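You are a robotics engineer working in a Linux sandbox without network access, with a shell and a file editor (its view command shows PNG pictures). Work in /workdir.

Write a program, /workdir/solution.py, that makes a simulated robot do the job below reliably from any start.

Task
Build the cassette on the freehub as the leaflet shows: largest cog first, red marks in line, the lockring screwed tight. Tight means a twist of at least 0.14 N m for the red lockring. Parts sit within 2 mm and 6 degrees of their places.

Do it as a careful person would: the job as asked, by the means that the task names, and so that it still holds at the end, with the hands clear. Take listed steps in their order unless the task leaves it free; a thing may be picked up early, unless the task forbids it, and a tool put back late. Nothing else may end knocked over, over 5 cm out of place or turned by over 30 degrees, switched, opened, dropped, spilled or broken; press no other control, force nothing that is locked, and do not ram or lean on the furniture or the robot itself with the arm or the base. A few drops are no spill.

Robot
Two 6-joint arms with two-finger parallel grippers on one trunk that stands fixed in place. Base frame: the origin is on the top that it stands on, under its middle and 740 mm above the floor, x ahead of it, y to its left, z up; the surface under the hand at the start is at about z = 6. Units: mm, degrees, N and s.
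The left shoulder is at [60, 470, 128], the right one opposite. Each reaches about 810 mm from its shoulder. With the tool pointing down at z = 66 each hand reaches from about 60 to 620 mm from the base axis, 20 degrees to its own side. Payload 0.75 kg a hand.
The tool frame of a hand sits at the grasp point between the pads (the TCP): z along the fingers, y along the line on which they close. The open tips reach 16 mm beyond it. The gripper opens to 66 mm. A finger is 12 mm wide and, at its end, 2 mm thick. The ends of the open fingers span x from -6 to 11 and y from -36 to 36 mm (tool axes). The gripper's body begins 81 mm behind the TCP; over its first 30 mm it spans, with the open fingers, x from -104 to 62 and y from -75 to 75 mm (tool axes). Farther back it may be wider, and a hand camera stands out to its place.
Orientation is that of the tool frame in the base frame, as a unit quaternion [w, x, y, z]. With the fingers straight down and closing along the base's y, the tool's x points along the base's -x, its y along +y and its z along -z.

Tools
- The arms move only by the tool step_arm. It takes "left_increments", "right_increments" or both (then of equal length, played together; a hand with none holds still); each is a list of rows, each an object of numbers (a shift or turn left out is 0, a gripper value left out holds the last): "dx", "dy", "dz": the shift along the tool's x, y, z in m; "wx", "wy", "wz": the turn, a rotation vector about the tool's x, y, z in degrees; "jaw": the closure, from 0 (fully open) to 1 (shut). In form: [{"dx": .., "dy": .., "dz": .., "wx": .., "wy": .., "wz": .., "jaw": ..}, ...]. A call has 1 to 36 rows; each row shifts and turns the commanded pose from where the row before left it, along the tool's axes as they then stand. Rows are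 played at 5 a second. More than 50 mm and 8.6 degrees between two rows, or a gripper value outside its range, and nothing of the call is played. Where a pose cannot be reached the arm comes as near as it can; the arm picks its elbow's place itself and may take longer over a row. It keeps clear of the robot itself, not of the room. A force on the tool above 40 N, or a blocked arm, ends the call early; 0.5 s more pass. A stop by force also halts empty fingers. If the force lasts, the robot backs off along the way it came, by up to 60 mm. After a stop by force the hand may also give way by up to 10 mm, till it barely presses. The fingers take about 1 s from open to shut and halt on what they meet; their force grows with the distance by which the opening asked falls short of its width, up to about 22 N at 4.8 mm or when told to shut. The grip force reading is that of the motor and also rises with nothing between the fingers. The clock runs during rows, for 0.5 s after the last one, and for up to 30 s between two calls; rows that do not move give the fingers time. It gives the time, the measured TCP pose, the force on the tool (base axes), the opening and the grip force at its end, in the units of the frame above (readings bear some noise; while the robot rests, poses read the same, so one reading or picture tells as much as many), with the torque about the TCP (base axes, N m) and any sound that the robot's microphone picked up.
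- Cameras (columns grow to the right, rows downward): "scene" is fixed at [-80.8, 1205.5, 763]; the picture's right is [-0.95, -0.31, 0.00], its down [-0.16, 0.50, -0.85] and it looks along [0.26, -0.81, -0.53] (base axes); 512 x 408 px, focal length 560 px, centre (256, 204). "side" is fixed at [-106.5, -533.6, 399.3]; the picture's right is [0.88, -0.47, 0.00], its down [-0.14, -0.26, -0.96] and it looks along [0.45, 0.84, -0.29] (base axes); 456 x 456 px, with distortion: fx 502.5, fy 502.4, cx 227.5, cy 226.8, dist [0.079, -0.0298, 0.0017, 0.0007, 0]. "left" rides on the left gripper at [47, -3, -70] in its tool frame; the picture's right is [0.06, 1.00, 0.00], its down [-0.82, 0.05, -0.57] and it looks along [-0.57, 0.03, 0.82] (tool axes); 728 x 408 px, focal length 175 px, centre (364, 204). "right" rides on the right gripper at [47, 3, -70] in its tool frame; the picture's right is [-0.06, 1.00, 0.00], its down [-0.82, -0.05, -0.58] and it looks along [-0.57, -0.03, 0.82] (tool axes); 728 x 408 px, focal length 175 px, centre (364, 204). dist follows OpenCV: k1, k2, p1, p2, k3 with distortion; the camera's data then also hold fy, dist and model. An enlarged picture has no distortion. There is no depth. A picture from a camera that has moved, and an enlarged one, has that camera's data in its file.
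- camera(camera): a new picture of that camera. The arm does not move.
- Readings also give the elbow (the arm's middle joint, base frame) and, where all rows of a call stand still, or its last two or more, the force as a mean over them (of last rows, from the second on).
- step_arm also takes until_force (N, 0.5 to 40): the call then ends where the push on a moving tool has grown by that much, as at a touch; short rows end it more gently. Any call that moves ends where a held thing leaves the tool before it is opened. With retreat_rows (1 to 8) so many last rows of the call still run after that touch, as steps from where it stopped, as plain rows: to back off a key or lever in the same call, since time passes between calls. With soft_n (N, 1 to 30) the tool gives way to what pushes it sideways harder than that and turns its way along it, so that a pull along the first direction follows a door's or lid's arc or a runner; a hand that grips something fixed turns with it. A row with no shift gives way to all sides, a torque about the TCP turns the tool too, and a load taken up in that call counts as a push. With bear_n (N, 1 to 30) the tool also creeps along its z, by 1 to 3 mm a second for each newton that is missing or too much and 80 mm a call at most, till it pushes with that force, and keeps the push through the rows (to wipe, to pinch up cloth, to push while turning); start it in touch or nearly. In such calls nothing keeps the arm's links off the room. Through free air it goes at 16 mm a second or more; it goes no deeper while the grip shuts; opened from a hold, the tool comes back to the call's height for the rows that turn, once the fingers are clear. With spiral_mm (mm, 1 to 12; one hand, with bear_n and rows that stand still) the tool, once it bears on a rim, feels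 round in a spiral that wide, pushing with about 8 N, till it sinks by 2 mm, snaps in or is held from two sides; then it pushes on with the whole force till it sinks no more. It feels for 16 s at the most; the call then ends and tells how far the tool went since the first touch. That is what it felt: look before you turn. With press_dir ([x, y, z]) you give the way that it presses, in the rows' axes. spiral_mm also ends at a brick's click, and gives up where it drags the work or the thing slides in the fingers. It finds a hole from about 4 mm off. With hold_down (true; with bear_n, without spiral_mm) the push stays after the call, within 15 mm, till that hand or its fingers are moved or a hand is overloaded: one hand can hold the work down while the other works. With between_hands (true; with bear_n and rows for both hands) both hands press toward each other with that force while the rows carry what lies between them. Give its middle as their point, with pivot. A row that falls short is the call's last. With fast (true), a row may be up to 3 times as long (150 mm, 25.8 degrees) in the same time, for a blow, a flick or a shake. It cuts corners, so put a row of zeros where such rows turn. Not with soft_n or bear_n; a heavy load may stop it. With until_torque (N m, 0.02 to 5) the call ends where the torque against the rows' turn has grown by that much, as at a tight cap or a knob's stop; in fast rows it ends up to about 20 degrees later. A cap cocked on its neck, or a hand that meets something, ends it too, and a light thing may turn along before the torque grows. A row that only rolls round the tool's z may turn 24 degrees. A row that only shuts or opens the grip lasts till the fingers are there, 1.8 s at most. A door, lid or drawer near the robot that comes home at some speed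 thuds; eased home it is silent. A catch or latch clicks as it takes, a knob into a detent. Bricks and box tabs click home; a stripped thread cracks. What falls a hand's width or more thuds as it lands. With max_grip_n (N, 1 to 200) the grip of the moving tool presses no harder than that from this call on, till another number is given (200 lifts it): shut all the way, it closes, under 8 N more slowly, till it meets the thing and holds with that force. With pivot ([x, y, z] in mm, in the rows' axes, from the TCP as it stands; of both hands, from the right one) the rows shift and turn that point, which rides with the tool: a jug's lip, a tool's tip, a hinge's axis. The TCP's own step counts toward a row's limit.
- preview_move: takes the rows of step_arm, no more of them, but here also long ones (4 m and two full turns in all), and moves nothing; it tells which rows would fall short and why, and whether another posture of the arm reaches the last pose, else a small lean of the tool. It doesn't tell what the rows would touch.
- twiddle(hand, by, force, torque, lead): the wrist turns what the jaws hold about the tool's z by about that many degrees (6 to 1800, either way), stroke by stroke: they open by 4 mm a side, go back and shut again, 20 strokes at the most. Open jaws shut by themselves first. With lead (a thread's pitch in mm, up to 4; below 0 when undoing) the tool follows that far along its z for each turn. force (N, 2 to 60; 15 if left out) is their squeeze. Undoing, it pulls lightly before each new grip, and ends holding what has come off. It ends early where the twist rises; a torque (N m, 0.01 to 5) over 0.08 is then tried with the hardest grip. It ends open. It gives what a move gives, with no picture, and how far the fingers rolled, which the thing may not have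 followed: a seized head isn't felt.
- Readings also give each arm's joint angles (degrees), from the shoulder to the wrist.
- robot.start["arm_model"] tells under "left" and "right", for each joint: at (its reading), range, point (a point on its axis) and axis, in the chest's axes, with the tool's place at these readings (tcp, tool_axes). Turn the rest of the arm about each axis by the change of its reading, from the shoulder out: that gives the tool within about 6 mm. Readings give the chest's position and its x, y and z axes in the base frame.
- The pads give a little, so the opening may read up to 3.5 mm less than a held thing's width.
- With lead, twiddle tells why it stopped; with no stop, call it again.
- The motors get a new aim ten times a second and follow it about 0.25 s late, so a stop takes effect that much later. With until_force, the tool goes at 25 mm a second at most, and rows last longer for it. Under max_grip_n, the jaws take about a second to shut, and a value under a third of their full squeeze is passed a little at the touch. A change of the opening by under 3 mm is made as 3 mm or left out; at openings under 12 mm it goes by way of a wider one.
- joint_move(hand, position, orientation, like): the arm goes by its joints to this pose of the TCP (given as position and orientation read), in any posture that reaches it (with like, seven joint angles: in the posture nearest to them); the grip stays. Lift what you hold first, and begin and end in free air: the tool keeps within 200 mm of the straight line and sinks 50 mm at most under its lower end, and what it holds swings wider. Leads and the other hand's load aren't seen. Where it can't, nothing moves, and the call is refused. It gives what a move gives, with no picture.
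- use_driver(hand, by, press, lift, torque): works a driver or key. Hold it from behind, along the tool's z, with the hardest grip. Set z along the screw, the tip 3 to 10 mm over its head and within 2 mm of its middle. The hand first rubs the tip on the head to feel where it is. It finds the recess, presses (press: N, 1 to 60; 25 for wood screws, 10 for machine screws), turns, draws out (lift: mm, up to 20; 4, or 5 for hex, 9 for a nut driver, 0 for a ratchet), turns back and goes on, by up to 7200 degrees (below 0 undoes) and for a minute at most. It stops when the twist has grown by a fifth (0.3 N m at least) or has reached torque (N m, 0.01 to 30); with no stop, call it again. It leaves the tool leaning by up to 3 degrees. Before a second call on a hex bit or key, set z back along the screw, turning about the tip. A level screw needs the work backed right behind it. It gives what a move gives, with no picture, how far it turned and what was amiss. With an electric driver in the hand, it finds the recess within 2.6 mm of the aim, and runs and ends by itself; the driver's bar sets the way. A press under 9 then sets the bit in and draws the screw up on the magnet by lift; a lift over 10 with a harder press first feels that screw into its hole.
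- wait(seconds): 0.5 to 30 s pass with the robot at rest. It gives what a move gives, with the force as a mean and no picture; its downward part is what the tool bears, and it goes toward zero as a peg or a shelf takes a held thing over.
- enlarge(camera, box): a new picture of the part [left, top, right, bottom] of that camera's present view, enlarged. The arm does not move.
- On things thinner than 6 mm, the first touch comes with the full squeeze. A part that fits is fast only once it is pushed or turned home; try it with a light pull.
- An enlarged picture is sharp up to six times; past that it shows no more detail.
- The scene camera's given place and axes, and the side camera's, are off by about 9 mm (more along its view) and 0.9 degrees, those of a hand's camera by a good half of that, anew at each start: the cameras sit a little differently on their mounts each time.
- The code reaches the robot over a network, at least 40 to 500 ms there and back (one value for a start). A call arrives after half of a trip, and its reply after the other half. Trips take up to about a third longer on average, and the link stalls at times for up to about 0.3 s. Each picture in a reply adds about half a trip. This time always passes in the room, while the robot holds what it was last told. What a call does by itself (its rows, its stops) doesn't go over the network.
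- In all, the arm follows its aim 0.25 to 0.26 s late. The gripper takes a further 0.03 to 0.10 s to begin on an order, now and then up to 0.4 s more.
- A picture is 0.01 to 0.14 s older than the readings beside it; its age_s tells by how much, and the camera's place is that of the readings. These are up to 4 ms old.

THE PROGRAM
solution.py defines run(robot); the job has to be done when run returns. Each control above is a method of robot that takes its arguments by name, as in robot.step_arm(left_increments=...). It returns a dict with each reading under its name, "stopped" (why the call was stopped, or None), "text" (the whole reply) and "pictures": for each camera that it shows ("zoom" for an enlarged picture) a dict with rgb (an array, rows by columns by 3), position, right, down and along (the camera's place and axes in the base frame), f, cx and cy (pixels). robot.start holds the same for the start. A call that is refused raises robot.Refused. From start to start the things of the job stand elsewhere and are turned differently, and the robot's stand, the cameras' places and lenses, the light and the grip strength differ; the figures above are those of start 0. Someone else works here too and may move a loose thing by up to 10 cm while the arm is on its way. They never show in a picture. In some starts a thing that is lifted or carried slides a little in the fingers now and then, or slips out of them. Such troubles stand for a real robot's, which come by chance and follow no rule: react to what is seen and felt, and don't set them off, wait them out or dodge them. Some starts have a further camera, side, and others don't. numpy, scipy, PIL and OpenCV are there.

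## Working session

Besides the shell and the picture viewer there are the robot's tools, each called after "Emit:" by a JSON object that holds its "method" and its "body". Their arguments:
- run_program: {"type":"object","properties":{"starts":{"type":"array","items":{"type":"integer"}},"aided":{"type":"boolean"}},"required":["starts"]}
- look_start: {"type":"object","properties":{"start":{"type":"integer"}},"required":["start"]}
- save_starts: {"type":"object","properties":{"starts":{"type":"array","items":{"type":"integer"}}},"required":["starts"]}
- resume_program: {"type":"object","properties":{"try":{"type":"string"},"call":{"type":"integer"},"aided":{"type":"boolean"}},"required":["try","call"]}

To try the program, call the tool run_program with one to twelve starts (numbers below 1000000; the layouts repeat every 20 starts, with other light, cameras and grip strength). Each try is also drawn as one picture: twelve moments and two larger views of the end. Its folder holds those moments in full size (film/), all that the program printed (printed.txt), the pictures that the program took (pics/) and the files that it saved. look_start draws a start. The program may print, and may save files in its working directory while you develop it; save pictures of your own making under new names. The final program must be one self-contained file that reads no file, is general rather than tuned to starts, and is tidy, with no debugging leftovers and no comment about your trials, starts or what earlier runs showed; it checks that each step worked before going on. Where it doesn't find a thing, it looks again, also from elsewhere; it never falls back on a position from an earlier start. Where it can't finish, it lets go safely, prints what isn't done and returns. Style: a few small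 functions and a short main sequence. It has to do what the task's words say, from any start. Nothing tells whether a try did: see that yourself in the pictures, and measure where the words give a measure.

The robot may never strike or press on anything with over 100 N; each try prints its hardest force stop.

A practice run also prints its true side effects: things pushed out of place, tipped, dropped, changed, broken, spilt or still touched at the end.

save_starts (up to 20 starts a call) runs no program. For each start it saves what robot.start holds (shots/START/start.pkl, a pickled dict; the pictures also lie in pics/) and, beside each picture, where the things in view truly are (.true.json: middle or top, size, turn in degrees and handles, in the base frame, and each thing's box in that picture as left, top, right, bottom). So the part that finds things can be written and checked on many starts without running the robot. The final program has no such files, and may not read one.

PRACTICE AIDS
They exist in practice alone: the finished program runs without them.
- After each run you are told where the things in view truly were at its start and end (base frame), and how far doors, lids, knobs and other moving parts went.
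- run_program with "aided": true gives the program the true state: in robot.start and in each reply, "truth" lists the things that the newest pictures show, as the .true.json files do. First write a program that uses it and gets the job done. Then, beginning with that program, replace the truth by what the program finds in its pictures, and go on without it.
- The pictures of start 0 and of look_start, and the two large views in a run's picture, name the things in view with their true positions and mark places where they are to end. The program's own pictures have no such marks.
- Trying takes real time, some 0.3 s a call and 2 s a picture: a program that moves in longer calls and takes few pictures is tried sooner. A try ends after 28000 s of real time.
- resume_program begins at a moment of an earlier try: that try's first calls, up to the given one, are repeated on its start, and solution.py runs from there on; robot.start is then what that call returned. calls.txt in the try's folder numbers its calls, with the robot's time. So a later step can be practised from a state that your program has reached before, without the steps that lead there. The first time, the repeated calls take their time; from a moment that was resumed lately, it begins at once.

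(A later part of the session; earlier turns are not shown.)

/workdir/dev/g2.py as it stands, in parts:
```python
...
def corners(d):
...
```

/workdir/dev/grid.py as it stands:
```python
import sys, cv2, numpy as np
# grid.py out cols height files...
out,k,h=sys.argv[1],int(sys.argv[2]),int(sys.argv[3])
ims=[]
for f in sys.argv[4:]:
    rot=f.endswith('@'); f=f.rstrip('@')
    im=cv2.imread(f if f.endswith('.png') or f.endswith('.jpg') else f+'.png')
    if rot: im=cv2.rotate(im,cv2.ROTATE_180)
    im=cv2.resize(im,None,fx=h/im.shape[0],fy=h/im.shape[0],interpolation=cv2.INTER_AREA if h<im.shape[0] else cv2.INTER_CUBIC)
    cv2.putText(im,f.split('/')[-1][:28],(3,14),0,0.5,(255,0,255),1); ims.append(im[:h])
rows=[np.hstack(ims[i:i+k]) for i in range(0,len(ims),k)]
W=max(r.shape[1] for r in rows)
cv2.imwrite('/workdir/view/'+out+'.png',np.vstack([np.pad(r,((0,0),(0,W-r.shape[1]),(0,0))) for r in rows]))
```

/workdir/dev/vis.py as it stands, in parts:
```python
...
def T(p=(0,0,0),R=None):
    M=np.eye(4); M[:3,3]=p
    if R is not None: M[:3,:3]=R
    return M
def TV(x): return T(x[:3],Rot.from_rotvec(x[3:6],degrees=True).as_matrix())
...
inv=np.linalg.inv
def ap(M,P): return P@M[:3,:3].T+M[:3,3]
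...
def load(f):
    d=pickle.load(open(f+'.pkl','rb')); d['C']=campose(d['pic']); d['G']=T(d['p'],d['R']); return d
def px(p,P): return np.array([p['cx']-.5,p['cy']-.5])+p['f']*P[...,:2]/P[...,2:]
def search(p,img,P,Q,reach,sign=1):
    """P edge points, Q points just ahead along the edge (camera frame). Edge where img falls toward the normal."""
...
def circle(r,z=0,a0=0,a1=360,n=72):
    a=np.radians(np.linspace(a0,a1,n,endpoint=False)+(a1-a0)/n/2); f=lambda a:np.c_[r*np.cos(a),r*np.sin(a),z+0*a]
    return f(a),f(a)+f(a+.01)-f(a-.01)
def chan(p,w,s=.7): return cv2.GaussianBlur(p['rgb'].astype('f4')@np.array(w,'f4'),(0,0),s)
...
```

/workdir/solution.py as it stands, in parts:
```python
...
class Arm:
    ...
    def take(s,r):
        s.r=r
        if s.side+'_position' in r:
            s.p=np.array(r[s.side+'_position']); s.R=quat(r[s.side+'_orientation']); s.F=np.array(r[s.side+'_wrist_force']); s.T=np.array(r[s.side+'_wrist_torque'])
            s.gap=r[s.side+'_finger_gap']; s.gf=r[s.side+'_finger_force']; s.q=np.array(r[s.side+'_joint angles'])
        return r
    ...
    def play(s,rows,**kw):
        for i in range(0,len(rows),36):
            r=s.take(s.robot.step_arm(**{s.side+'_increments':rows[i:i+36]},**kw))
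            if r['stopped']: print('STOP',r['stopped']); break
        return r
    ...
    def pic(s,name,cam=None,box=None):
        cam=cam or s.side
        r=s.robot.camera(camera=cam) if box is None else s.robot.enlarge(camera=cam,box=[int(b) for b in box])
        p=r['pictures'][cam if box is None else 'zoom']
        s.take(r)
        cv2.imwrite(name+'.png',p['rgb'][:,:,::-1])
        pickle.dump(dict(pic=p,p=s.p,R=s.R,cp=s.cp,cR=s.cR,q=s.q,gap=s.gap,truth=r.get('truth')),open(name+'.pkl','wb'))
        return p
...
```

Emit:
{"method": "run_program", "body": {"starts": [0,11]}}

```text
start 0: the program ran to its end; ended at 99 s after 46 calls; force stops 0; side effects: none; picture: runs/005_start0/film.png
truly, at the start (base frame, mm): gold base shim middle [295.0, 30.0, 21.0], turned -90.0 degrees; nineteen-tooth cog middle [245.0, 355.0, 21.0], turned -98.0 degrees; black cog spacer middle [225.0, 100.0, 21.0], turned -90.0 degrees; eighteen-tooth cog middle [455.0, 145.0, 21.0], turned -91.0 degrees; black cog spacer middle [225.0, 30.0, 21.0], turned -90.0 degrees; seventeen-tooth cog middle [350.0, 465.0, 21.0], turned -84.0 degrees; black cog spacer middle [225.0, -40.0, 21.0], turned -90.0 degrees; sixteen-tooth cog middle [455.0, 355.0, 21.0], turned -94.0 degrees; black cog spacer middle [295.0, 100.0, 21.0], turned -90.0 degrees; fifteen-tooth cog middle [455.0, 45.0, 21.0], turned -87.0 degrees; black cog spacer middle [295.0, -40.0, 21.0], turned -90.0 degrees; fourteen-tooth cog middle [455.0, 465.0, 21.0], turned -97.0 degrees; black cog spacer middle [365.0, 100.0, 21.0], turned -90.0 degrees; thirteen-tooth cog middle [245.0, 465.0, 21.0], turned -90.0 degrees; black cog spacer middle [365.0, 30.0, 21.0], turned -90.0 degrees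; twelve-tooth cog middle [350.0, 355.0, 21.0], turned -83.0 degrees
truly, at the end (base frame, mm): gold base shim middle [295.0, 30.0, 21.0], turned -90.0 degrees; nineteen-tooth cog middle [245.0, 355.0, 21.0], turned -98.0 degrees; black cog spacer middle [225.0, 100.0, 21.0], turned -90.0 degrees; eighteen-tooth cog middle [455.0, 145.0, 21.0], turned -91.0 degrees; black cog spacer middle [225.0, 30.0, 21.0], turned -90.0 degrees; seventeen-tooth cog middle [350.0, 465.0, 21.0], turned -84.0 degrees; black cog spacer middle [225.0, -40.0, 21.0], turned -90.0 degrees; sixteen-tooth cog middle [455.0, 355.0, 21.0], turned -94.0 degrees; black cog spacer middle [295.0, 100.0, 21.0], turned -90.0 degrees; fifteen-tooth cog middle [455.0, 45.0, 21.0], turned -87.0 degrees; black cog spacer middle [295.0, -40.0, 21.0], turned -90.0 degrees; fourteen-tooth cog middle [455.0, 465.0, 21.0], turned -97.0 degrees; black cog spacer middle [365.0, 100.0, 21.0], turned -90.0 degrees; thirteen-tooth cog middle [245.0, 465.0, 21.0], turned -90.0 degrees; black cog spacer middle [365.0, 30.0, 21.0], turned -90.0 degrees; twelve-tooth cog middle [350.0, 355.0, 21.0], turned -83.0 degrees
A0 n0 h0 err [ 0.5   0.6   3.9  -0.23 -0.23 -0.  ] dq [-0.12 -0.44 -0.23 -0.    0.35 -0.12] F [0.9 0.  5. ] t 2.6
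A0 n0 h0 err [-2.8   1.3  -7.6   1.15  0.92  0.11] dq [ 0.25  0.88  0.44 -0.14  0.13  0.42] F [ 1.6 -1.2 -7.8] t 5.1
A0 n0 h0 err [ 0.8  -3.5  -4.4   0.46  0.46  0.  ] dq [ 0.29  1.22 -0.66  0.01  0.09  0.28] F [ 8.5 -9.6 -0.9] t 7.6
A0 n0 h0 err [-0.3  -1.8   3.3  -0.23 -0.34 -0.  ] dq [ 0.28 -0.25 -0.35 -0.09  0.19  0.31] F [ 0.9 -0.9  3.7] t 10.0
A1.0 n12 h1 err [-0.1  -0.6  -2.1   0.34  0.23 -0.11] dq [ 0.12  0.44 -0.14 -0.08  0.1   0.03] F [ 4.1 -5.8  1.5] t 15.8
A1.0 n12 h1 err [ 0.4   0.3  -3.1   0.34  0.34 -0.11] dq [-0.08  0.5  -0.01  0.   -0.01 -0.2 ] F [ 1.2 -2.1 -3.1] t 21.5
A1.0 n12 h1 err [ 0.7  -0.6  -2.8   0.57  0.34 -0.23] dq [ 0.07  0.74 -0.36 -0.16  0.28 -0.1 ] F [ 4.6 -5.9 -0.9] t 27.2
A1.0 n12 h1 err [-1.1   0.2  -0.9   0.34  0.11 -0.  ] dq [ 0.19  0.1   0.06 -0.16  0.17  0.24] F [-3.3  1.7 -2.3] t 32.9
A2 n16 h1 err [-0.7   0.2  -0.9   0.34  0.11  0.11] dq [ 0.15  0.14  0.   -0.16  0.18  0.31] F [-2.4  2.  -2.2] t 39.6
A2 n16 h1 err [-0.4  -0.8  -1.6   0.34  0.11  0.23] dq [ 0.22  0.35 -0.12 -0.16  0.1   0.5 ] F [ 0.4 -0.6 -1.7] t 46.2
A2 n16 h1 err [ 1.8  -0.9  -0.5   0.34  0.    0.  ] dq [ 0.03  0.52 -0.56 -0.25  0.28  0.11] F [ 4.4 -3.8  2.1] t 52.7
A2 n16 h1 err [ 0.3  -1.4   0.4   0.23 -0.   -0.  ] dq [ 0.21  0.29 -0.45 -0.17  0.32  0.26] F [ 1.8 -2.2  1.7] t 59.2
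A1.0 n12 h2 err [-0.7   0.5  -2.    0.57  0.23 -0.  ] dq [ 0.16  0.33 -0.   -0.25  0.25  0.23] F [-5.   4.5 -3.7] t 67.7
A1.0 n12 h2 err [-0.1   0.9  -2.1   0.69  0.34 -0.23] dq [ 0.04  0.46 -0.14 -0.25  0.42 -0.11] F [ 0.3 -0.9 -2.1] t 76.0
A1.0 n12 h2 err [ 0.   -0.3  -0.9   0.46  0.   -0.23] dq [ 0.21  0.3  -0.19 -0.34  0.22  0.09] F [ 0.5 -0.1 -2.1] t 84.3
A1.0 n12 h2 err [ 0.5  -1.   -1.2   0.23 -0.23  0.  ] dq [ 0.24  0.26 -0.09 -0.34 -0.17  0.35] F [ 4.1 -3.6  1.2] t 92.7
wait err [ 0.3  -0.6  -1.4   0.23 -0.11  0.  ] dq [ 0.17  0.25 -0.03 -0.26 -0.13  0.25] F [ 3.3 -3.   0.2] t 99.4

start 11: the program ran to its end; ended at 102 s after 46 calls; force stops 0; side effects: none; picture: runs/005_start11/film.png
truly, at the start (base frame, mm): gold base shim middle [295.0, 30.0, 21.0], turned -90.0 degrees; nineteen-tooth cog middle [245.0, 355.0, 21.0], turned -98.0 degrees; black cog spacer middle [225.0, 100.0, 21.0], turned -90.0 degrees; eighteen-tooth cog middle [455.0, 145.0, 21.0], turned -91.0 degrees; black cog spacer middle [225.0, 30.0, 21.0], turned -90.0 degrees; seventeen-tooth cog middle [350.0, 465.0, 21.0], turned -84.0 degrees; black cog spacer middle [225.0, -40.0, 21.0], turned -90.0 degrees; sixteen-tooth cog middle [455.0, 355.0, 21.0], turned -94.0 degrees; black cog spacer middle [295.0, 100.0, 21.0], turned -90.0 degrees; fifteen-tooth cog middle [455.0, 45.0, 21.0], turned -87.0 degrees; black cog spacer middle [295.0, -40.0, 21.0], turned -90.0 degrees; fourteen-tooth cog middle [455.0, 465.0, 21.0], turned -97.0 degrees; black cog spacer middle [365.0, 100.0, 21.0], turned -90.0 degrees; thirteen-tooth cog middle [245.0, 465.0, 21.0], turned -90.0 degrees; black cog spacer middle [365.0, 30.0, 21.0], turned -90.0 degrees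; twelve-tooth cog middle [350.0, 355.0, 21.0], turned -83.0 degrees
truly, at the end (base frame, mm): gold base shim middle [295.0, 30.0, 21.0], turned -90.0 degrees; nineteen-tooth cog middle [245.0, 355.0, 21.0], turned -98.0 degrees; black cog spacer middle [225.0, 100.0, 21.0], turned -90.0 degrees; eighteen-tooth cog middle [455.0, 145.0, 21.0], turned -91.0 degrees; black cog spacer middle [225.0, 30.0, 21.0], turned -90.0 degrees; seventeen-tooth cog middle [350.0, 465.0, 21.0], turned -84.0 degrees; black cog spacer middle [225.0, -40.0, 21.0], turned -90.0 degrees; sixteen-tooth cog middle [455.0, 355.0, 21.0], turned -94.0 degrees; black cog spacer middle [295.0, 100.0, 21.0], turned -90.0 degrees; fifteen-tooth cog middle [455.0, 45.0, 21.0], turned -87.0 degrees; black cog spacer middle [295.0, -40.0, 21.0], turned -90.0 degrees; fourteen-tooth cog middle [455.0, 465.0, 21.0], turned -97.0 degrees; black cog spacer middle [365.0, 100.0, 21.0], turned -90.0 degrees; thirteen-tooth cog middle [245.0, 465.0, 21.0], turned -90.0 degrees; black cog spacer middle [365.0, 30.0, 21.0], turned -90.0 degrees; twelve-tooth cog middle [350.0, 355.0, 21.0], turned -83.0 degrees
A0 n0 h0 err [1.5  0.8  0.9  0.11 0.11 0.11] dq [-0.26  0.13 -0.35  0.    0.38 -0.15] F [ 5.8 -4.9  3.4] t 2.7
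A0 n0 h0 err [-1.2   1.4  -7.3   0.8   0.46  0.23] dq [ 0.11  0.69  0.61 -0.24 -0.41  0.42] F [ 0.  -0.7 -6.8] t 5.3
A0 n0 h0 err [ 2.3  -0.5  -2.2   0.34  0.11  0.11] dq [-0.12  0.69 -0.42 -0.17  0.06  0.05] F [ 8.1 -9.1 -1.7] t 7.9
A0 n0 h0 err [ 2.   -0.5   4.4  -0.34 -0.57  0.11] dq [-0.08 -0.34 -0.45 -0.18  0.15  0.09] F [ 2.1 -0.6  5.7] t 10.5
A1.0 n12 h1 err [ 0.4  -0.5  -0.2   0.11 -0.    0.23] dq [ 0.05  0.18 -0.18 -0.08  0.09  0.31] F [-2.   1.5 -2.3] t 16.4
A1.0 n12 h1 err [ 0.3  -0.1  -3.2   0.46  0.46 -0.  ] dq [-0.03  0.65 -0.17  0.01  0.17 -0.03] F [ 5.5 -4.6  0.8] t 22.3
A1.0 n12 h1 err [ 0.5   0.6  -2.2   0.46  0.34 -0.11] dq [-0.08  0.47 -0.15 -0.08  0.25 -0.17] F [ 5.3 -5.7  0. ] t 28.1
A1.0 n12 h1 err [ 0.1   0.6  -0.4   0.34  0.11 -0.11] dq [ 0.01  0.16 -0.12 -0.17  0.29 -0.05] F [ 1.1  0.  -1. ] t 34.0
A2 n16 h1 err [ 0.1   0.2  -1.8   0.46 -0.   -0.  ] dq [ 0.14  0.3  -0.01 -0.34  0.04  0.25] F [-1.1  0.6 -2.5] t 40.7
A2 n16 h1 err [-0.5   0.9  -2.8   0.46  0.23  0.11] dq [ 0.04  0.3   0.19 -0.16 -0.    0.21] F [ 0.9 -1.1 -1.8] t 47.4
A2 n16 h1 err [ 0.6   0.   -1.8   0.34  0.11  0.11] dq [ 0.02  0.39 -0.12 -0.17  0.06  0.19] F [-0.5  0.2 -2.9] t 54.1
A2 n16 h1 err [-0.1   1.   -0.9   0.46  0.11 -0.11] dq [ 0.03  0.17 -0.03 -0.25  0.27 -0.  ] F [0.2 0.5 0.6] t 60.8
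A1.0 n12 h2 err [-0.5  -0.4  -1.2   0.34  0.11 -0.11] dq [ 0.19  0.26 -0.09 -0.17  0.15  0.13] F [-0.4 -0.2 -2.1] t 69.2
A1.0 n12 h2 err [-0.6   0.4  -1.9   0.46  0.23 -0.  ] dq [ 0.11  0.29  0.02 -0.16  0.18  0.16] F [ 2.2 -1.3  0.6] t 77.7
A1.0 n12 h2 err [ 0.    0.2  -1.5   0.23  0.11 -0.11] dq [ 0.02  0.22  0.03 -0.08 -0.   -0.07] F [ 0.5 -0.5 -1.3] t 86.2
A1.0 n12 h2 err [ 0.5   0.3  -2.1   0.46  0.23  0.11] dq [-0.    0.46 -0.15 -0.16  0.18  0.16] F [ 4.1 -4.8 -0.3] t 94.7
wait err [ 0.3   0.3  -1.8   0.46  0.11  0.11] dq [ 0.06  0.36 -0.09 -0.25  0.14  0.26] F [ 3.  -3.3 -0.5] t 101.6
```

```bash
cd /workdir; cat > dev/g6.py <<'E'
import sys; sys.path.insert(0,'dev')
from vis import *
x=np.load('dev/fing.npy'); out=[]
s=0;i=0
d=load(f'runs/004_start{s}/f0z'); M0=inv(d['G'])@d['C']; M=T(x[13+6*i:16+6*i])@M0@TV(np.r_[0,0,0,x[16+6*i:19+6*i]])
for n,c,z in [('r0',[295,100],22.56),('r1',[295,30],21.85)]:
    w=load(f'runs/004_start{s}/{n}'); d=load(f'runs/004_start{s}/{n}z')
    G=d['C']@inv(M0); G[:3,:3]=Rot.from_rotvec([0,-2.55,-2.8],degrees=True).as_matrix()@G[:3,:3]; G[:3,3]+=[.5,-5.3,.5]; C=G@M
    pic=d['pic']; img=chan(pic,[1,0,0] if n=='r0' else [.3,.7,-1])
    W=T([*c,z])
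    for reach in (20,12,6,3,3):
        a=np.degrees(np.arctan2(*(W[:2,3]-C[:2,3])[::-1]))
        P,Q=[np.r_[u,v] for u,v in zip(circle(21,0,a-100,a+100),circle(21,20-z,a+120,a+240,30))]
        X=inv(C)@W; e,nn,ww=search(pic,img,ap(X,P),ap(X,Q),reach,1 if n=='r0' else -1)
        o=least_squares(lambda y:((px(pic,ap(inv(C)@T(y)@W,P))-e)*nn).sum(1)*(ww>5),np.zeros(3),loss='cauchy',f_scale=reach*.15); W=T(o.x)@W
    print(W[:3,3],np.median(abs(o.fun)))
    R=25; g=(np.arange(700)-349.5)/350*R; Y,X=np.meshgrid(g,g)
    u=px(pic,ap(inv(C)@W,np.stack([X,Y,0*X],-1))).astype('f4'); im=cv2.remap(pic['rgb'],u[...,0],u[...,1],cv2.INTER_CUBIC)[...,::-1]; im=(255*(im/255.)**.6).astype('u1').copy()
    for rr in (16,17,18,21): cv2.ellipse(im,(350,350),(int(round(rr*350/R)),)*2,0,-20,20,(255,0,0),1);cv2.ellipse(im,(350,350),(int(round(rr*350/R)),)*2,0,250,290,(255,0,0),1);cv2.ellipse(im,(350,350),(int(round(rr*350/R)),)*2,0,70,110,(255,0,0),1)
    out.append(im)
    print(im[350,560:660:2,2])
cv2.imwrite('view/a.png',np.hstack(out))
E
python3 dev/g6.py
```

```text
[297.72 101.6   22.08] 0.1211988340419031
[206 206 207 208 208 208 209   0 226 173 109 107 112 113   0 116 117  94  93  97  95   0 117 116 111 110 112 113 112 110 109 110 108 109 112 112 111 111 111 111 108  99   0 180 182 180 180 179 179
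 180]
[299.17  32.08  21.35] 0.37384069901766687
[192 190 189 188 189 189 186   0 189 194 183 130 100  99   0 100  99 104 120 135 134   0 190 233 226 225 225 225 224 225 225 224 223 223 223 223 223 223 221 221 222 219   0 179 162 163 164 164 161
 158]
```

View /workdir/view/a.png

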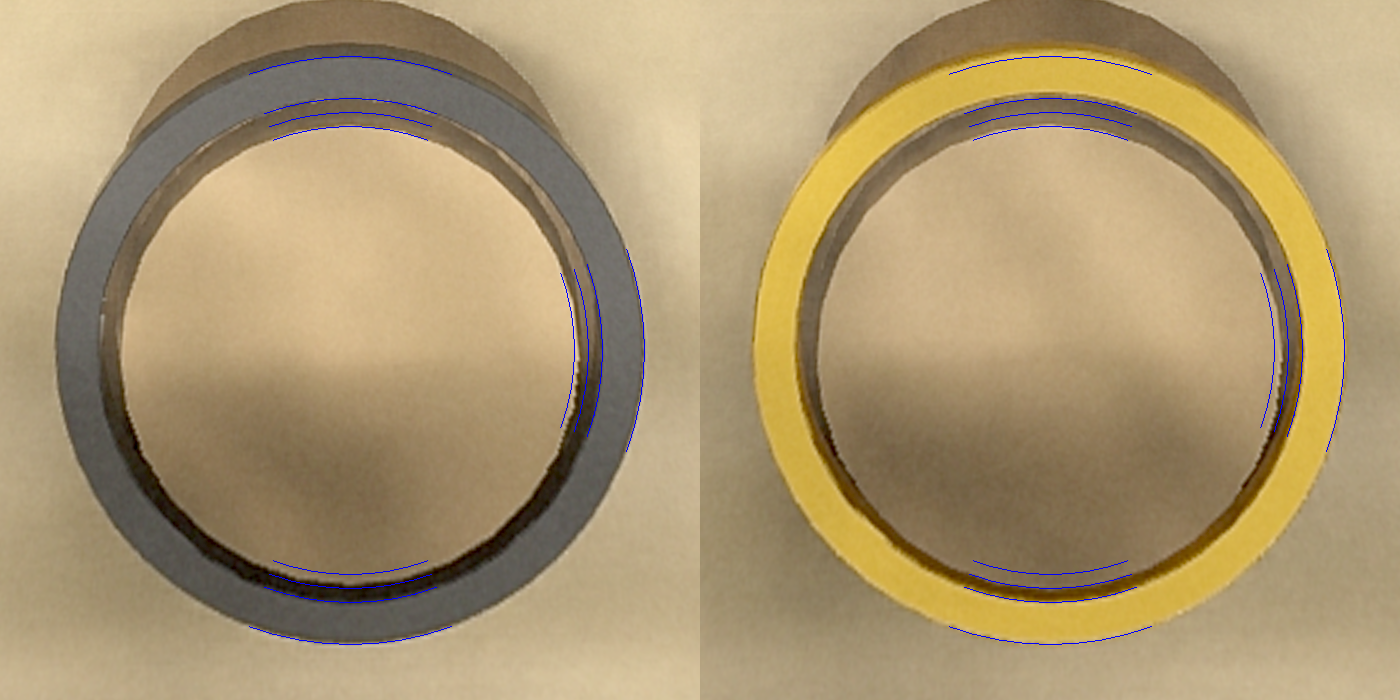

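```bash
cd /workdir; cat > dev/core.py <<'E'
import cv2
import numpy as np
from numpy.linalg import inv, norm
from scipy.optimize import least_squares
from scipy.spatial.transform import Rotation

DOWN = np.diag([-1.0, 1.0, -1.0])
FINGER = np.array([[14.4, 12.6, -7.7], [9.39, 1.5, 17.3], [9.4, 0, 17.2], [-0.54, 0, 17.05], [-9.5, 2.5, -8.0]])
TIP = np.array([4.4, 0, 17.1])
TOOTH = ([0, 43, 49, 56, 64, 71, 79, 86, 94, 109, 131, 154, 180],
         [1.5, 1.5, 1.05, 0.41, -0.4, -1.09, -1.81, -2.32, -2.74, -3.29, -3.76, -4.04, -4.14])
BRIGHT, STEEL, RED, BLUE, GOLD, DARK = np.array(
    [[.3, .3, .4], [-.3, 0, 1.3], [1, -.8, -.2], [-.7, 0, .7], [.4, .6, -1.2], [-.8, -.2, 0]])


def turn(*v):
    return Rotation.from_rotvec(np.ravel(v), degrees=True).as_matrix()


def angles(R):
    return Rotation.from_matrix(R[:3, :3]).as_rotvec(degrees=True)


def pose(p=(0, 0, 0), R=np.eye(3)):
    M = np.eye(4)
    M[:3, :3], M[:3, 3] = R, p
    return M


def nudge(x):
    return pose(x[:3], turn(x[3:6]))


def apply(M, P):
    return np.asarray(P) @ M[:3, :3].T + M[:3, 3]


def offset(A, B):
    return np.r_[A[:3, 3] - B[:3, 3], angles(A[:3, :3] @ B[:3, :3].T)]


def moved(M, x):
    return pose(M[:3, 3] + x[:3], turn(x[3:6]) @ M[:3, :3]) if len(x) > 3 else pose(M[:3, 3] + x, M[:3, :3])


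def yaw(M):
    return np.degrees(np.arctan2(M[1, 0] - M[0, 1], M[0, 0] + M[1, 1]))


def pixels(pic, P):
    return np.array([pic['cx'], pic['cy']]) - 0.5 + pic['f'] * P[..., :2] / np.maximum(P[..., 2:], 1)


def sample(img, u):
    flat = u.reshape(-1, u.shape[-2], 2).astype('f4')
    v = cv2.remap(img, flat[..., 0], flat[..., 1], cv2.INTER_LINEAR, borderValue=(np.nan,) * 3)
    return v.reshape(u.shape[:-1] + img.shape[2:])


# Outlines: rows of [point, direction along the edge, colour that is stronger on its inner side].

def curve(f, t, colour):
    return np.c_[f(t), f(t + 0.5) - f(t - 0.5), np.tile(colour, (len(t), 1))]


def polar(r, a, z=0):
    return np.c_[r * np.cos(np.radians(a)), r * np.sin(np.radians(a)), z + 0 * np.asarray(a)]


def arc(r, z, colour, middle=0, half=180, n=60):
    return curve(lambda a: polar(r, a, z), middle + half * (2 * np.arange(n) + 1 - n) / n, colour)


def path(corners, colour, counts):
    return np.vstack([curve(lambda t: a + np.outer((t + 1) / (n + 1), b - a), np.arange(n), colour)
                      for a, b, n in zip(corners, corners[1:], counts) if n])


def wall(r, height, colour, eye, bore=False):
    edge = arc(r, 0, colour, n=72)
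    facing = ((eye - edge[:, :3])[:, :2] * edge[:, :2]).sum(1) > 0
    edge[facing != bore, 2] = -height
    return edge


def pitch_radius(teeth):
    return 6.35 / np.sin(np.pi / teeth)


def cog_outline(teeth):
    phases = (360 * np.arange(teeth)[:, None] + [-20, 20, 60, 75, 115, 160, 200, 245, 285, 300]).ravel()
    radius = lambda t: pitch_radius(teeth) + np.interp(abs((t + 180) % 360 - 180), *TOOTH)
    edge = curve(lambda t: polar(radius(t), 180 + t / teeth), phases, STEEL)
    return lambda eye: edge


def ring_outline(height, colour, bore=True):
    return lambda eye: np.vstack([wall(21, height, colour, eye)] + [wall(17.9, height, -colour, eye, True)] * bore)


def hub_outline(eye):
    near = np.degrees(np.arctan2(eye[1], eye[0]))
    arrow = np.array([[-31, 0, 6], [-41.5, 5, 6], [-41.5, -5, 6], [-31, 0, 6.]])
    return np.vstack([arc(6.05, 65.05, -BRIGHT, n=40), arc(14.85, 65.15, BRIGHT, near + 180, 70, 30),
                      arc(14.96, 71.66, BRIGHT, near, 75, 30), arc(44.2, 4.2, BLUE, near, 120, 80),
                      path(arrow, RED, [10, 8, 10])])


def finger_outline(gap):
    right = FINGER + [0, gap / 2, 0]
    return np.vstack([path(right, DARK, [16, 0, 12, 16]), path(right[::-1] * [1, -1, 1], DARK, [16, 12, 0, 16])])


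def project(pic, X, edge):
    u = pixels(pic, apply(X, edge[:, :3]))
    t = pixels(pic, apply(X, edge[:, :3] + 0.01 * edge[:, 3:6])) - u
    return u, t[:, ::-1] * [-1, 1] / (norm(t, axis=1, keepdims=True) + 1e-12)


def smooth(pic, sigma):
    img = cv2.GaussianBlur(pic['rgb'].astype('f4'), (0, 0), sigma)
    img[pic['hidden']] = np.nan
    return img


def search(pic, outline, X, span, step=1.0, yaws=(0,)):
    """The shift in its own plane, and the turn, at which an outline meets the most contrast."""
    scale = pic['f'] / norm(X[:3, 3])
    img = smooth(pic, max(0.7, 0.5 * step * scale))
    g = np.arange(-span, span + 0.01, step)
    shifts = np.stack(np.meshgrid(g, g, [0]), -1).reshape(-1, 1, 3)
    best = -np.inf, X
    for a in yaws:
        edge = outline(inv(X)[:3, 3])
        Y = X @ pose(R=turn(0, 0, a))
        n = project(pic, Y, edge)[1] * max(1, 0.8 * step * scale)
        u = pixels(pic, apply(Y, edge[:, :3] + shifts))
        contrast = np.nan_to_num(((sample(img, u - n) - sample(img, u + n)) * edge[:, 6:]).sum(-1))
        score = np.tanh(contrast / 25).mean(1)
        if score.max() > best[0]:
            best = score.max(), Y @ pose(shifts[score.argmax(), 0])
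    return best[1]


def find_edges(img, u, n, colour, reach):
    s = np.arange(-reach - 1, reach + 1.01, 0.5)
    v = sample(img, u[:, None] + s[:, None] * n[:, None])
    drop = v[:, :-2] - v[:, 2:]
    seen = np.isfinite(drop).all((1, 2))
    d = np.nan_to_num((drop * colour[:, None]).sum(-1))
    i, k = np.arange(len(d)), d[:, 1:-1].argmax(1) + 1
    a, b, c = d[i, k - 1], d[i, k], d[i, k + 1]
    at = s[k + 1] + np.clip(0.25 * (a - c) / np.minimum(a - 2 * b + c, -1e-6), -0.25, 0.25)
    return at, seen, seen & (b > 2.5), np.sign(np.nan_to_num(drop[i, k]) @ BRIGHT)


def fit(pic, outline, X, spread, reach=1.5):
    """Refine a pose in the camera's frame on the picture's edges; also gives the share of edge that fits."""
    img, start, scale = smooth(pic, 0.8), X, pic['f'] / norm(X[:3, 3])
    x = np.zeros(7)
    for r in np.geomspace(max(reach * scale, 2), 2, 6):
        edge = outline(inv(X)[:3, 3])
        u, n = project(pic, X, edge)
        at, seen, ok, glow = find_edges(img, u, n, edge[:, 6:], r)

        def error(x):
            miss = ((pixels(pic, apply(start @ nudge(x), edge[:, :3])) - u) * n).sum(1) - at + glow * x[6]
            return miss * ok
        for _ in range(4):
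            e = error(x)
            J = np.stack([(error(x + d) - e) / 1e-3 for d in np.eye(7) * 1e-3], 1)
            w = 1 / (1 + (e / (0.2 * r)) ** 2) ** 2 / (0.4 * r) ** 2
            stiff = np.diag(1 / np.r_[spread, 0.5] ** 2)
            x = x - np.linalg.solve((J.T * w) @ J + stiff, (J.T * w) @ e + stiff @ x)
        X = start @ nudge(x)
    good = ok & (abs(error(x)) < max(0.7, 0.12 * scale))
    DEBUG(pic, project(pic, X, edge)[0], u + at[:, None] * n, good, seen, x)
    return X, good.sum() / max(seen.sum(), 0.5 * len(edge))


class Hand:
    def __init__(self, robot, side):
        self.robot, self.side = robot, side
        self.note(robot.start)
        self.aim = self.read.copy()
        self.mount = inv(self.read) @ self.lens(robot.start['pictures'][side])
        self.camera = self.mount.copy()
        self.lean = np.eye(3)
        self.lag = np.zeros(6)

    @staticmethod
    def lens(pic):
        axes = np.stack([pic['right'], pic['down'], pic['along']], 1)
        return pose(pic['position'], Rotation.from_matrix(axes).as_matrix())

    def note(self, reply):
        w, x, y, z = reply[self.side + '_orientation']
        self.read = pose(reply[self.side + '_position'], Rotation.from_quat([x, y, z, w]).as_matrix())
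        self.gap = reply[self.side + '_finger_gap']
        self.reply = reply
        return reply

    @property
    def tool(self):
        return pose(self.read[:3, 3], self.lean @ self.read[:3, :3])

    def rows(self, aim, step=30, **more):
        d = offset(aim, self.aim)
        n = int(max(norm(d[:3]) / step, norm(d[3:]) / 8)) + 1
        rows = []
        for _ in range(n):
            R = self.aim[:3, :3].T
            rows.append(dict(zip(('dx', 'dy', 'dz', 'wx', 'wy', 'wz'), np.r_[R @ d[:3] / 1000 / n, R @ d[3:] / n].tolist()), **more))
            self.aim = moved(self.aim, d / n)
        return rows

    def play(self, rows, **options):
        for i in range(0, len(rows), 36):
            reply = self.note(self.robot.step_arm(**{self.side + '_increments': rows[i:i + 36]}, **options))
            if reply['stopped']:
                print('STOP', reply['stopped'])
                self.aim = self.read.copy()
                break
        return reply

    def go(self, *goals, step=30, **options):
        rows = []
        for goal in goals:
            rows += self.rows(pose(goal[:3, 3], self.lean.T @ goal[:3, :3]), step)
        return self.play(rows + [{'dx': 0.0}], **options)

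    def push(self, d, step=30, **options):
        return self.play(self.rows(moved(self.aim, np.array(d, float)), step) + [{'dx': 0.0}], **options)

    def settle(self, goal, tolerance=0.3, tries=12):
        for k in range(tries):
            miss = offset(goal, self.tool)
            TRACE(k, miss)
            if norm(miss[:2]) < tolerance and abs(miss[2]) < 2 * tolerance and norm(miss[3:]) < 2 * tolerance:
                return True
            self.push(miss * 0.9)
        return False

    def jaws(self, gap, **options):
        return self.play([{'jaw': float(np.clip(1 - gap / 66, 0, 1))}, {'dx': 0.0}, {'dx': 0.0}], **options)

    def look(self, points=None):
        """A picture, enlarged round some points of the room, with the fingers blanked out."""
        if points is None:
            pic = self.robot.camera(camera=self.side)['pictures'][self.side]
        else:
            wide = self.robot.start['pictures'][self.side]
            u = pixels(wide, apply(inv(self.tool @ self.camera), points))
            size = wide['rgb'].shape[1::-1]
            low = np.clip(u.min(0), 0, np.subtract(size, 40))
            box = np.r_[low, np.clip(u.max(0), low + 40, size)]
            pic = self.robot.enlarge(camera=self.side, box=[int(b) for b in box])['pictures']['zoom']
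        self.read = self.lens(pic) @ inv(self.mount)
        hidden = np.zeros(pic['rgb'].shape[:2], 'u1')
        for s in (1, -1):
            long = np.vstack([FINGER[1] + 2.6 * (FINGER[0] - FINGER[1]), FINGER[1:4], FINGER[3] + 2.6 * (FINGER[4] - FINGER[3])])
            u = pixels(pic, apply(inv(self.camera), (long + [0, self.gap / 2, 0]) * [1, s, 1]))
            cv2.fillConvexPoly(hidden, cv2.convexHull(np.int32(u)), 1)
        return dict(pic, hidden=cv2.dilate(hidden, np.ones((7, 7))) > 0)

    def calibrate(self):
        """Find where the camera truly sits on the hand, from the open fingers."""
        outline = lambda eye: finger_outline(self.gap)
        pic = self.look()
        pic['hidden'][:] = False
        X = inv(self.mount)
        tries = [fit(pic, outline, search(pic, outline, X @ pose([0, 0, z]), 20), [3, 3, 3, .3, .3, .3], 2) for z in range(-16, 17, 4)]
        self.camera = inv(max(tries, key=lambda t: t[1])[0])
        pic = self.look(apply(self.tool, finger_outline(self.gap)[:, :3]))
        pic['hidden'][:] = False
        X, share = fit(pic, outline, inv(self.camera), [2, 2, 2, .4, .4, .4], 1)
        self.camera = inv(X)
        return share

    def see(self, outline, where, size, span=0, yaws=(0,), spread=(3, 3, 3, 2, 2, 2), reach=1.5):
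        pic = self.look(apply(where, polar(size + span + 2, np.arange(0, 360, 30))) if np.isscalar(size) else apply(where, size))
        X = inv(self.tool @ self.camera) @ where
        if span:
            X = search(pic, outline, X, span, 1.0, yaws)
        X, share = fit(pic, outline, X, spread, reach)
        self.pic = pic
        return self.tool @ self.camera @ X, share

    def level(self, where, heading=None):
        """Correct the hand's reckoned lean by a thing that is known to lie level."""
        fix = turn(0, 0, yaw(where) if heading is None else heading) @ where[:3, :3].T
        self.lean = fix @ self.lean
        return pose(self.read[:3, 3] + fix @ (where[:3, 3] - self.read[:3, 3]), fix @ where[:3, :3])

E
cat > dev/dbg.py <<'E'

import pickle, time
np.set_printoptions(precision=2, suppress=True, linewidth=200)
LAST={}; COUNT=[0]; VERB=[0]
def DEBUG(pic,u,e,good,seen,x): LAST.update(pic=pic,u=u,e=e,good=good,seen=seen,x=x)
def TRACE(k,miss):
    if VERB[0]: print('   settle',k,miss)
def V(M): return np.r_[M[:3,3],angles(M)]
def snap(name):
    im=LAST['pic']['rgb'][...,::-1].copy()
    for (x,y),g,s in zip(LAST['u'],LAST['good'],LAST['seen']):
        if s and 0<=x<im.shape[1]-1 and 0<=y<im.shape[0]-1: cv2.circle(im,(int(round(x)),int(round(y))),1,(0,255,0) if g else (255,0,255),-1)
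    COUNT[0]+=1; cv2.imwrite(f'{COUNT[0]:03d}_{name}.jpg',im)
def side(robot,name,X,half=60,cam='side'):
    if cam not in robot.start['pictures']: cam='scene'
    w=robot.start['pictures'][cam]; P=apply(inv(Hand.lens(w)),np.array(X,float)); u=pixels(w,P); h=half*w['f']/P[2]; H,W=w['rgb'].shape[:2]
    r=robot.enlarge(camera=cam,box=[int(v) for v in (max(0,u[0]-h),max(0,u[1]-h),min(W,u[0]+h),min(H,u[1]+h))])
    COUNT[0]+=1; cv2.imwrite(f'{COUNT[0]:03d}_{name}.jpg',r['pictures']['zoom']['rgb'][...,::-1])
    return r
def state(h,tag):
    r=h.reply; s=h.side
    print(tag,'t',r['time'],'p',h.read[:3,3],'lag',offset(h.read,h.aim),'F',r[s+'_wrist_force'],'gap',h.gap,r[s+'_finger_force'],[l for l in r['text'].split('\n') if not l.startswith(('left','right','chest','time'))])
E
cat > dev/e4.py <<'E'
HUBBOX=np.vstack([polar(48,np.arange(0,360,30),5),polar(22,np.arange(0,360,30),70)])
def run(robot):
    L=Hand(robot,'left')
    print('cal',L.calibrate(),V(inv(L.mount)@L.camera)); snap('cal')
    L.go(pose([325,215,130],DOWN))
    hub,q=L.see(hub_outline,pose([310,215,0]),HUBBOX,span=18,reach=4,spread=(5,5,5,3,3,4)); snap('hub'); print('hub',V(hub),q)
    hub=L.level(hub,0); print(V(hub),angles(L.lean))
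    hub,q=L.see(hub_outline,hub,HUBBOX); snap('hub'); print('hub',V(hub),q,LAST['x'])
    for N,c,a,off in [(19,[245,355],-8,24.),(17,[350,465],6,18.)]:
        W=pose([*c,21.8],turn(0,0,a)); out=cog_outline(N); R=pitch_radius(N)+1.5
        def grip(W,up): return W@pose([off,0,up],DOWN)@pose(-FINGER[2])
        L.go(moved(L.tool,[0,0,0]),grip(W,90),grip(W,12))
        W,q=L.see(out,W,R,span=10,yaws=(-4,0,4)); snap('cog'); print('cog',V(W),q); W=L.level(W)
        VERB[0]=1
        L.settle(grip(W,4),.4)
        W,q=L.see(out,W,R); snap('cog'); print('cog',V(W),q,LAST['x']); W=L.level(W)
        L.push([0,0,-7],step=4); L.settle(grip(W,-5),.3)
        W,q=L.see(out,W,R); snap('cog'); print('cog',V(W),q,'in hand',V(inv(L.tool@pose(FINGER[2],DOWN))@W)); state(L,'down')
        side(robot,'s',[*c,25])
        L.jaws(0); state(L,'shut')
        W,q=L.see(out,W,R); snap('cog'); print('cog',V(W),q,'in hand',V(inv(L.tool@pose(FINGER[2],DOWN))@W))
        H=inv(L.tool)@W
        for up in (8,20):
            L.push([0,0,up],step=3); state(L,'up')
            W,q=L.see(out,L.tool@H,R,span=3); snap('cog'); print('cog',V(W),q,'in hand',V(inv(L.tool@pose(FINGER[2],DOWN))@W)); H=inv(L.tool)@W
        side(robot,'s',[*c,35])
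        L.note(robot.wait(seconds=10))
        W,q=L.see(out,L.tool@H,R,span=3); snap('cog'); print('cog',V(W),q,'in hand',V(inv(L.tool@pose(FINGER[2],DOWN))@W)); H=inv(L.tool)@W
        L.push([0,0,-24],step=4); L.jaws(66); L.push([0,0,60])
E
cat dev/core.py dev/dbg.py dev/e4.py > solution.py
```

```text
(no output)
```

Emit:
{"method": "run_program", "body": {"starts": [0]}}

```text
start 0: the program ran to its end; ended at 97 s after 78 calls; force stops 0; side effects: none; picture: runs/006_start0/film.png
truly, at the start (base frame, mm): gold base shim middle [295.0, 30.0, 21.0], turned -90.0 degrees; nineteen-tooth cog middle [245.0, 355.0, 21.0], turned -98.0 degrees; black cog spacer middle [225.0, 100.0, 21.0], turned -90.0 degrees; eighteen-tooth cog middle [455.0, 145.0, 21.0], turned -91.0 degrees; black cog spacer middle [225.0, 30.0, 21.0], turned -90.0 degrees; seventeen-tooth cog middle [350.0, 465.0, 21.0], turned -84.0 degrees; black cog spacer middle [225.0, -40.0, 21.0], turned -90.0 degrees; sixteen-tooth cog middle [455.0, 355.0, 21.0], turned -94.0 degrees; black cog spacer middle [295.0, 100.0, 21.0], turned -90.0 degrees; fifteen-tooth cog middle [455.0, 45.0, 21.0], turned -87.0 degrees; black cog spacer middle [295.0, -40.0, 21.0], turned -90.0 degrees; fourteen-tooth cog middle [455.0, 465.0, 21.0], turned -97.0 degrees; black cog spacer middle [365.0, 100.0, 21.0], turned -90.0 degrees; thirteen-tooth cog middle [245.0, 465.0, 21.0], turned -90.0 degrees; black cog spacer middle [365.0, 30.0, 21.0], turned -90.0 degrees; twelve-tooth cog middle [350.0, 355.0, 21.0], turned -83.0 degrees
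truly, at the end (base frame, mm): gold base shim middle [295.0, 30.0, 21.0], turned -90.0 degrees; nineteen-tooth cog middle [226.0, 354.0, 19.0], turned -79.0 degrees; black cog spacer middle [225.0, 100.0, 21.0], turned -90.0 degrees; eighteen-tooth cog middle [455.0, 145.0, 21.0], turned -91.0 degrees; black cog spacer middle [225.0, 30.0, 21.0], turned -90.0 degrees; seventeen-tooth cog middle [331.0, 469.0, 19.0], turned -135.0 degrees; black cog spacer middle [225.0, -40.0, 21.0], turned -90.0 degrees; sixteen-tooth cog middle [455.0, 355.0, 21.0], turned -94.0 degrees; black cog spacer middle [295.0, 100.0, 21.0], turned -90.0 degrees; fifteen-tooth cog middle [455.0, 45.0, 21.0], turned -87.0 degrees; black cog spacer middle [295.0, -40.0, 21.0], turned -90.0 degrees; fourteen-tooth cog middle [455.0, 465.0, 21.0], turned -97.0 degrees; black cog spacer middle [365.0, 100.0, 21.0], turned -90.0 degrees; thirteen-tooth cog middle [245.0, 465.0, 21.0], turned -90.0 degrees; black cog spacer middle [365.0, 30.0, 21.0], turned -90.0 degrees; twelve-tooth cog middle [350.0, 355.0, 21.0], turned -83.0 degrees
] F [1.3, -0.9, -7.5] gap 0.0 17.1 []
cog [239.45 358.43  48.05   1.11   0.38  -8.09] 0.06918238993710692 in hand [-24.59  -1.14   2.83   0.98   0.03  -0.54]
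cog [244.48 357.01  48.81   1.15  -0.43  -8.32] 0.05806451612903226 in hand [-21.21  -1.09   1.95   1.19  -0.44  -0.68]
cog [348.25 463.99  22.21  -0.8   -0.28   6.3 ] 0.9882352941176471
   settle 0 [ -3.71   0.66 -11.66  -0.14  -0.13   0.25]
   settle 1 [-0.9   0.85 -1.65 -0.14  0.03  0.19]
   settle 2 [ 0.    0.65  0.05 -0.14  0.03  0.19]
   settle 3 [ 0.3   0.05  0.65 -0.02  0.16 -0.04]
cog [348.43 464.36  22.09  -0.04  -0.05   6.36] 0.9404761904761905 [ 0.35 -0.12 -0.26 -0.04 -0.04  0.06 -0.03]
   settle 0 [-0.46  0.21 -1.99 -0.06  0.34  0.03]
   settle 1 [ 0.34  0.21  0.31 -0.05 -0.01  0.02]
   settle 2 [ 0.44  0.21  0.51 -0.05 -0.01  0.02]
   settle 3 [ 1.34  0.01  1.21  0.3  -0.34  0.14]
   settle 4 [ 1.04 -0.69  1.01  0.07 -0.23 -0.21]
   settle 5 [ 1.44 -0.79  1.01 -0.03 -0.35 -0.45]
   settle 6 [ 1.14  0.21  0.71 -0.05 -0.35  0.25]
   settle 7 [-0.26  0.31  0.91 -0.06 -0.01  0.25]
   settle 8 [-0.36  0.51  0.81 -0.06 -0.01  0.14]
   settle 9 [ 0.14  0.51  0.61 -0.06 -0.01  0.14]
   settle 10 [ 0.04 -0.39  0.41 -0.05 -0.12  0.02]
   settle 11 [ 0.34 -0.29  0.11 -0.04 -0.23 -0.33]
cog [348.16 464.39  21.85   0.09   0.     6.4 ] 0.9230769230769231 in hand [-17.78  -0.14   4.8    0.13  -0.21  -0.32]
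down t 74.0 p [375.18 467.72  34.16] lag [-2.59 -2.06 -2.99 -0.34  1.04  0.17] F [3.4, 0.9, -4.7] gap 65.5 0.0 []
STOP stopped in row 1 (left hand): the held thing left the tool; the commanded pose is now the measured one
shut t 75.9 p [379.3 467.8  37.2] lag [0. 0. 0. 0. 0. 0.] F [0.8, 0.1, 1.5] gap 0.0 15.2 ['stopped in row 1 (left hand): the held thing left the tool; the commanded pose is now the measured one']
cog [348.33 464.85  21.03  -0.02   0.36   5.98] 0.03496503496503497 in hand [-21.69   0.51   1.49   0.39   0.96  -0.3 ]
up t 77.5 p [375.6 467.8  39.2] lag [-3.7   0.   -6.   -0.08  1.03 -0.13] F [0.5, 0.9, -8.6] gap 0.0 15.2 []
cog [345.81 464.57  25.     0.47   1.46   5.52] 0.05714285714285714 in hand [-20.17   0.15   3.     0.82   0.99  -0.66]
up t 80.0 p [375.9 467.8  59.9] lag [-3.4   0.   -5.3  -0.08  1.03 -0.13] F [-0.1, -0.5, -7.2] gap 0.0 15.3 []
cog [343.56 462.69  45.83   0.75   1.82   6.03] 0.06164383561643835 in hand [-23.1   -1.48   2.7    1.2    1.31  -0.12]
cog [344.88 462.9   47.55   0.66   1.47   6.58] 0.0738255033557047 in hand [-23.73  -1.04   2.35   1.13   1.37   0.41]
```

```bash
cd /workdir/runs/006_start0; head -32 printed.txt | cut -c1-200; ls *.jpg | tr '\n' ' '; python3 ../../dev/grid.py a 3 306 001*.jpg 003*.jpg 006*.jpg 007*.jpg 008*.jpg 011*.jpg 015*.jpg 016*.jpg 017*.jpg
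```

```text
cal 0.9425287356321839 [ 4.6  -9.29 -7.05  0.01  0.15 -0.21]
hub [303.17 219.45   1.1   -0.05   2.54   2.7 ] 0.9438775510204082
[309.24 220.48   0.23   0.     0.     0.  ] [ 0.05 -2.54 -2.7 ]
hub [309.22 220.47   0.25   0.     0.03   0.02] 0.9375 [-0.02 -0.01  0.02  0.    0.03  0.02  0.17]
cog [242.88 357.23  22.54  -0.33  -0.14  -7.63] 0.9947368421052631
   settle 0 [ -3.4    3.95 -11.18   0.09   0.36   0.29]
   settle 1 [-0.59  0.68 -1.83  0.06  0.31  0.35]
   settle 2 [ 0.01 -0.12  1.27 -0.11 -0.36  0.12]
   settle 3 [-0.19  0.18  1.77  0.03 -0.14 -0.22]
   settle 4 [ 0.11 -0.02  1.87  0.02 -0.26 -0.22]
   settle 5 [-0.19 -0.32  1.27 -0.19  0.1   0.12]
   settle 6 [ 0.61 -0.62  0.77 -0.32 -0.11  0.11]
   settle 7 [ 1.71 -0.62  0.47 -0.12 -0.36  0.23]
   settle 8 [ 1.71 -0.62  0.27 -0.11 -0.36 -0.11]
   settle 9 [ 0.01  0.48 -0.03  0.17  0.19  0.01]
   settle 10 [-0.39  0.08 -0.13  0.17  0.19  0.01]
cog [242.88 357.26  22.54  -0.01  -0.03  -7.58] 0.9574468085106383 [ 0.1  -0.15 -0.13 -0.01 -0.03  0.05 -0.06]
   settle 0 [-3.62  1.46 -7.05  0.57  0.93  0.08]
   settle 1 [-1.52  0.36 -2.05  0.04  0.17  0.06]
   settle 2 [-0.32 -0.34  0.65 -0.07  0.07 -0.4 ]
   settle 3 [ 0.18 -0.54  0.95  0.03 -0.06 -0.28]
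   settle 4 [ 1.28 -0.74  1.15 -0.12 -0.39 -0.06]
   settle 5 [ 1.28 -0.74  1.15 -0.12 -0.39 -0.06]
   settle 6 [ 0.88 -0.44  1.15 -0.23 -0.26  0.17]
   settle 7 [ 0.98 -0.04  0.85 -0.12 -0.27  0.17]
   settle 8 [ 0.78  0.06  0.65 -0.12 -0.27  0.17]
   settle 9 [-0.62  1.16  0.55  0.16  0.28  0.18]
   settle 10 [-1.12  0.16 -0.65  0.07  0.4  -0.51]
   settle 11 [ 0.08  0.16 -0.75  0.04  0.17  0.18]
cog [241.86 358.05  22.35   0.05  -0.05  -7.87] 0.9518716577540107 in hand [-25.01   0.19   4.14   0.12   0.12  -0.06]
down t 30.2 p [275.9  353.2   35.51] lag [-0.44 -0.29 -0.63 -0.08 -0.09 -0.13] F [-1.3, 1.4, -1.7] gap 66.0 0.0 []
shut t 32.6 p [278.7 353.4  36.7] lag [ 2.36 -0.09  0.56 -0.16 -0.32  0.03] F [7.0, -2.3, 0.5] gap 0.0 17.7 []
001_cal.jpg 002_hub.jpg 003_hub.jpg 004_cog.jpg 005_cog.jpg 006_cog.jpg 007_s.jpg 008_cog.jpg 009_cog.jpg 010_cog.jpg 011_s.jpg 012_cog.jpg 013_cog.jpg 014_cog.jpg 015_cog.jpg 016_s.jpg 017_cog.jpg 018_cog.jpg 019_cog.jpg 020_s.jpg 021_cog.jpg 
```

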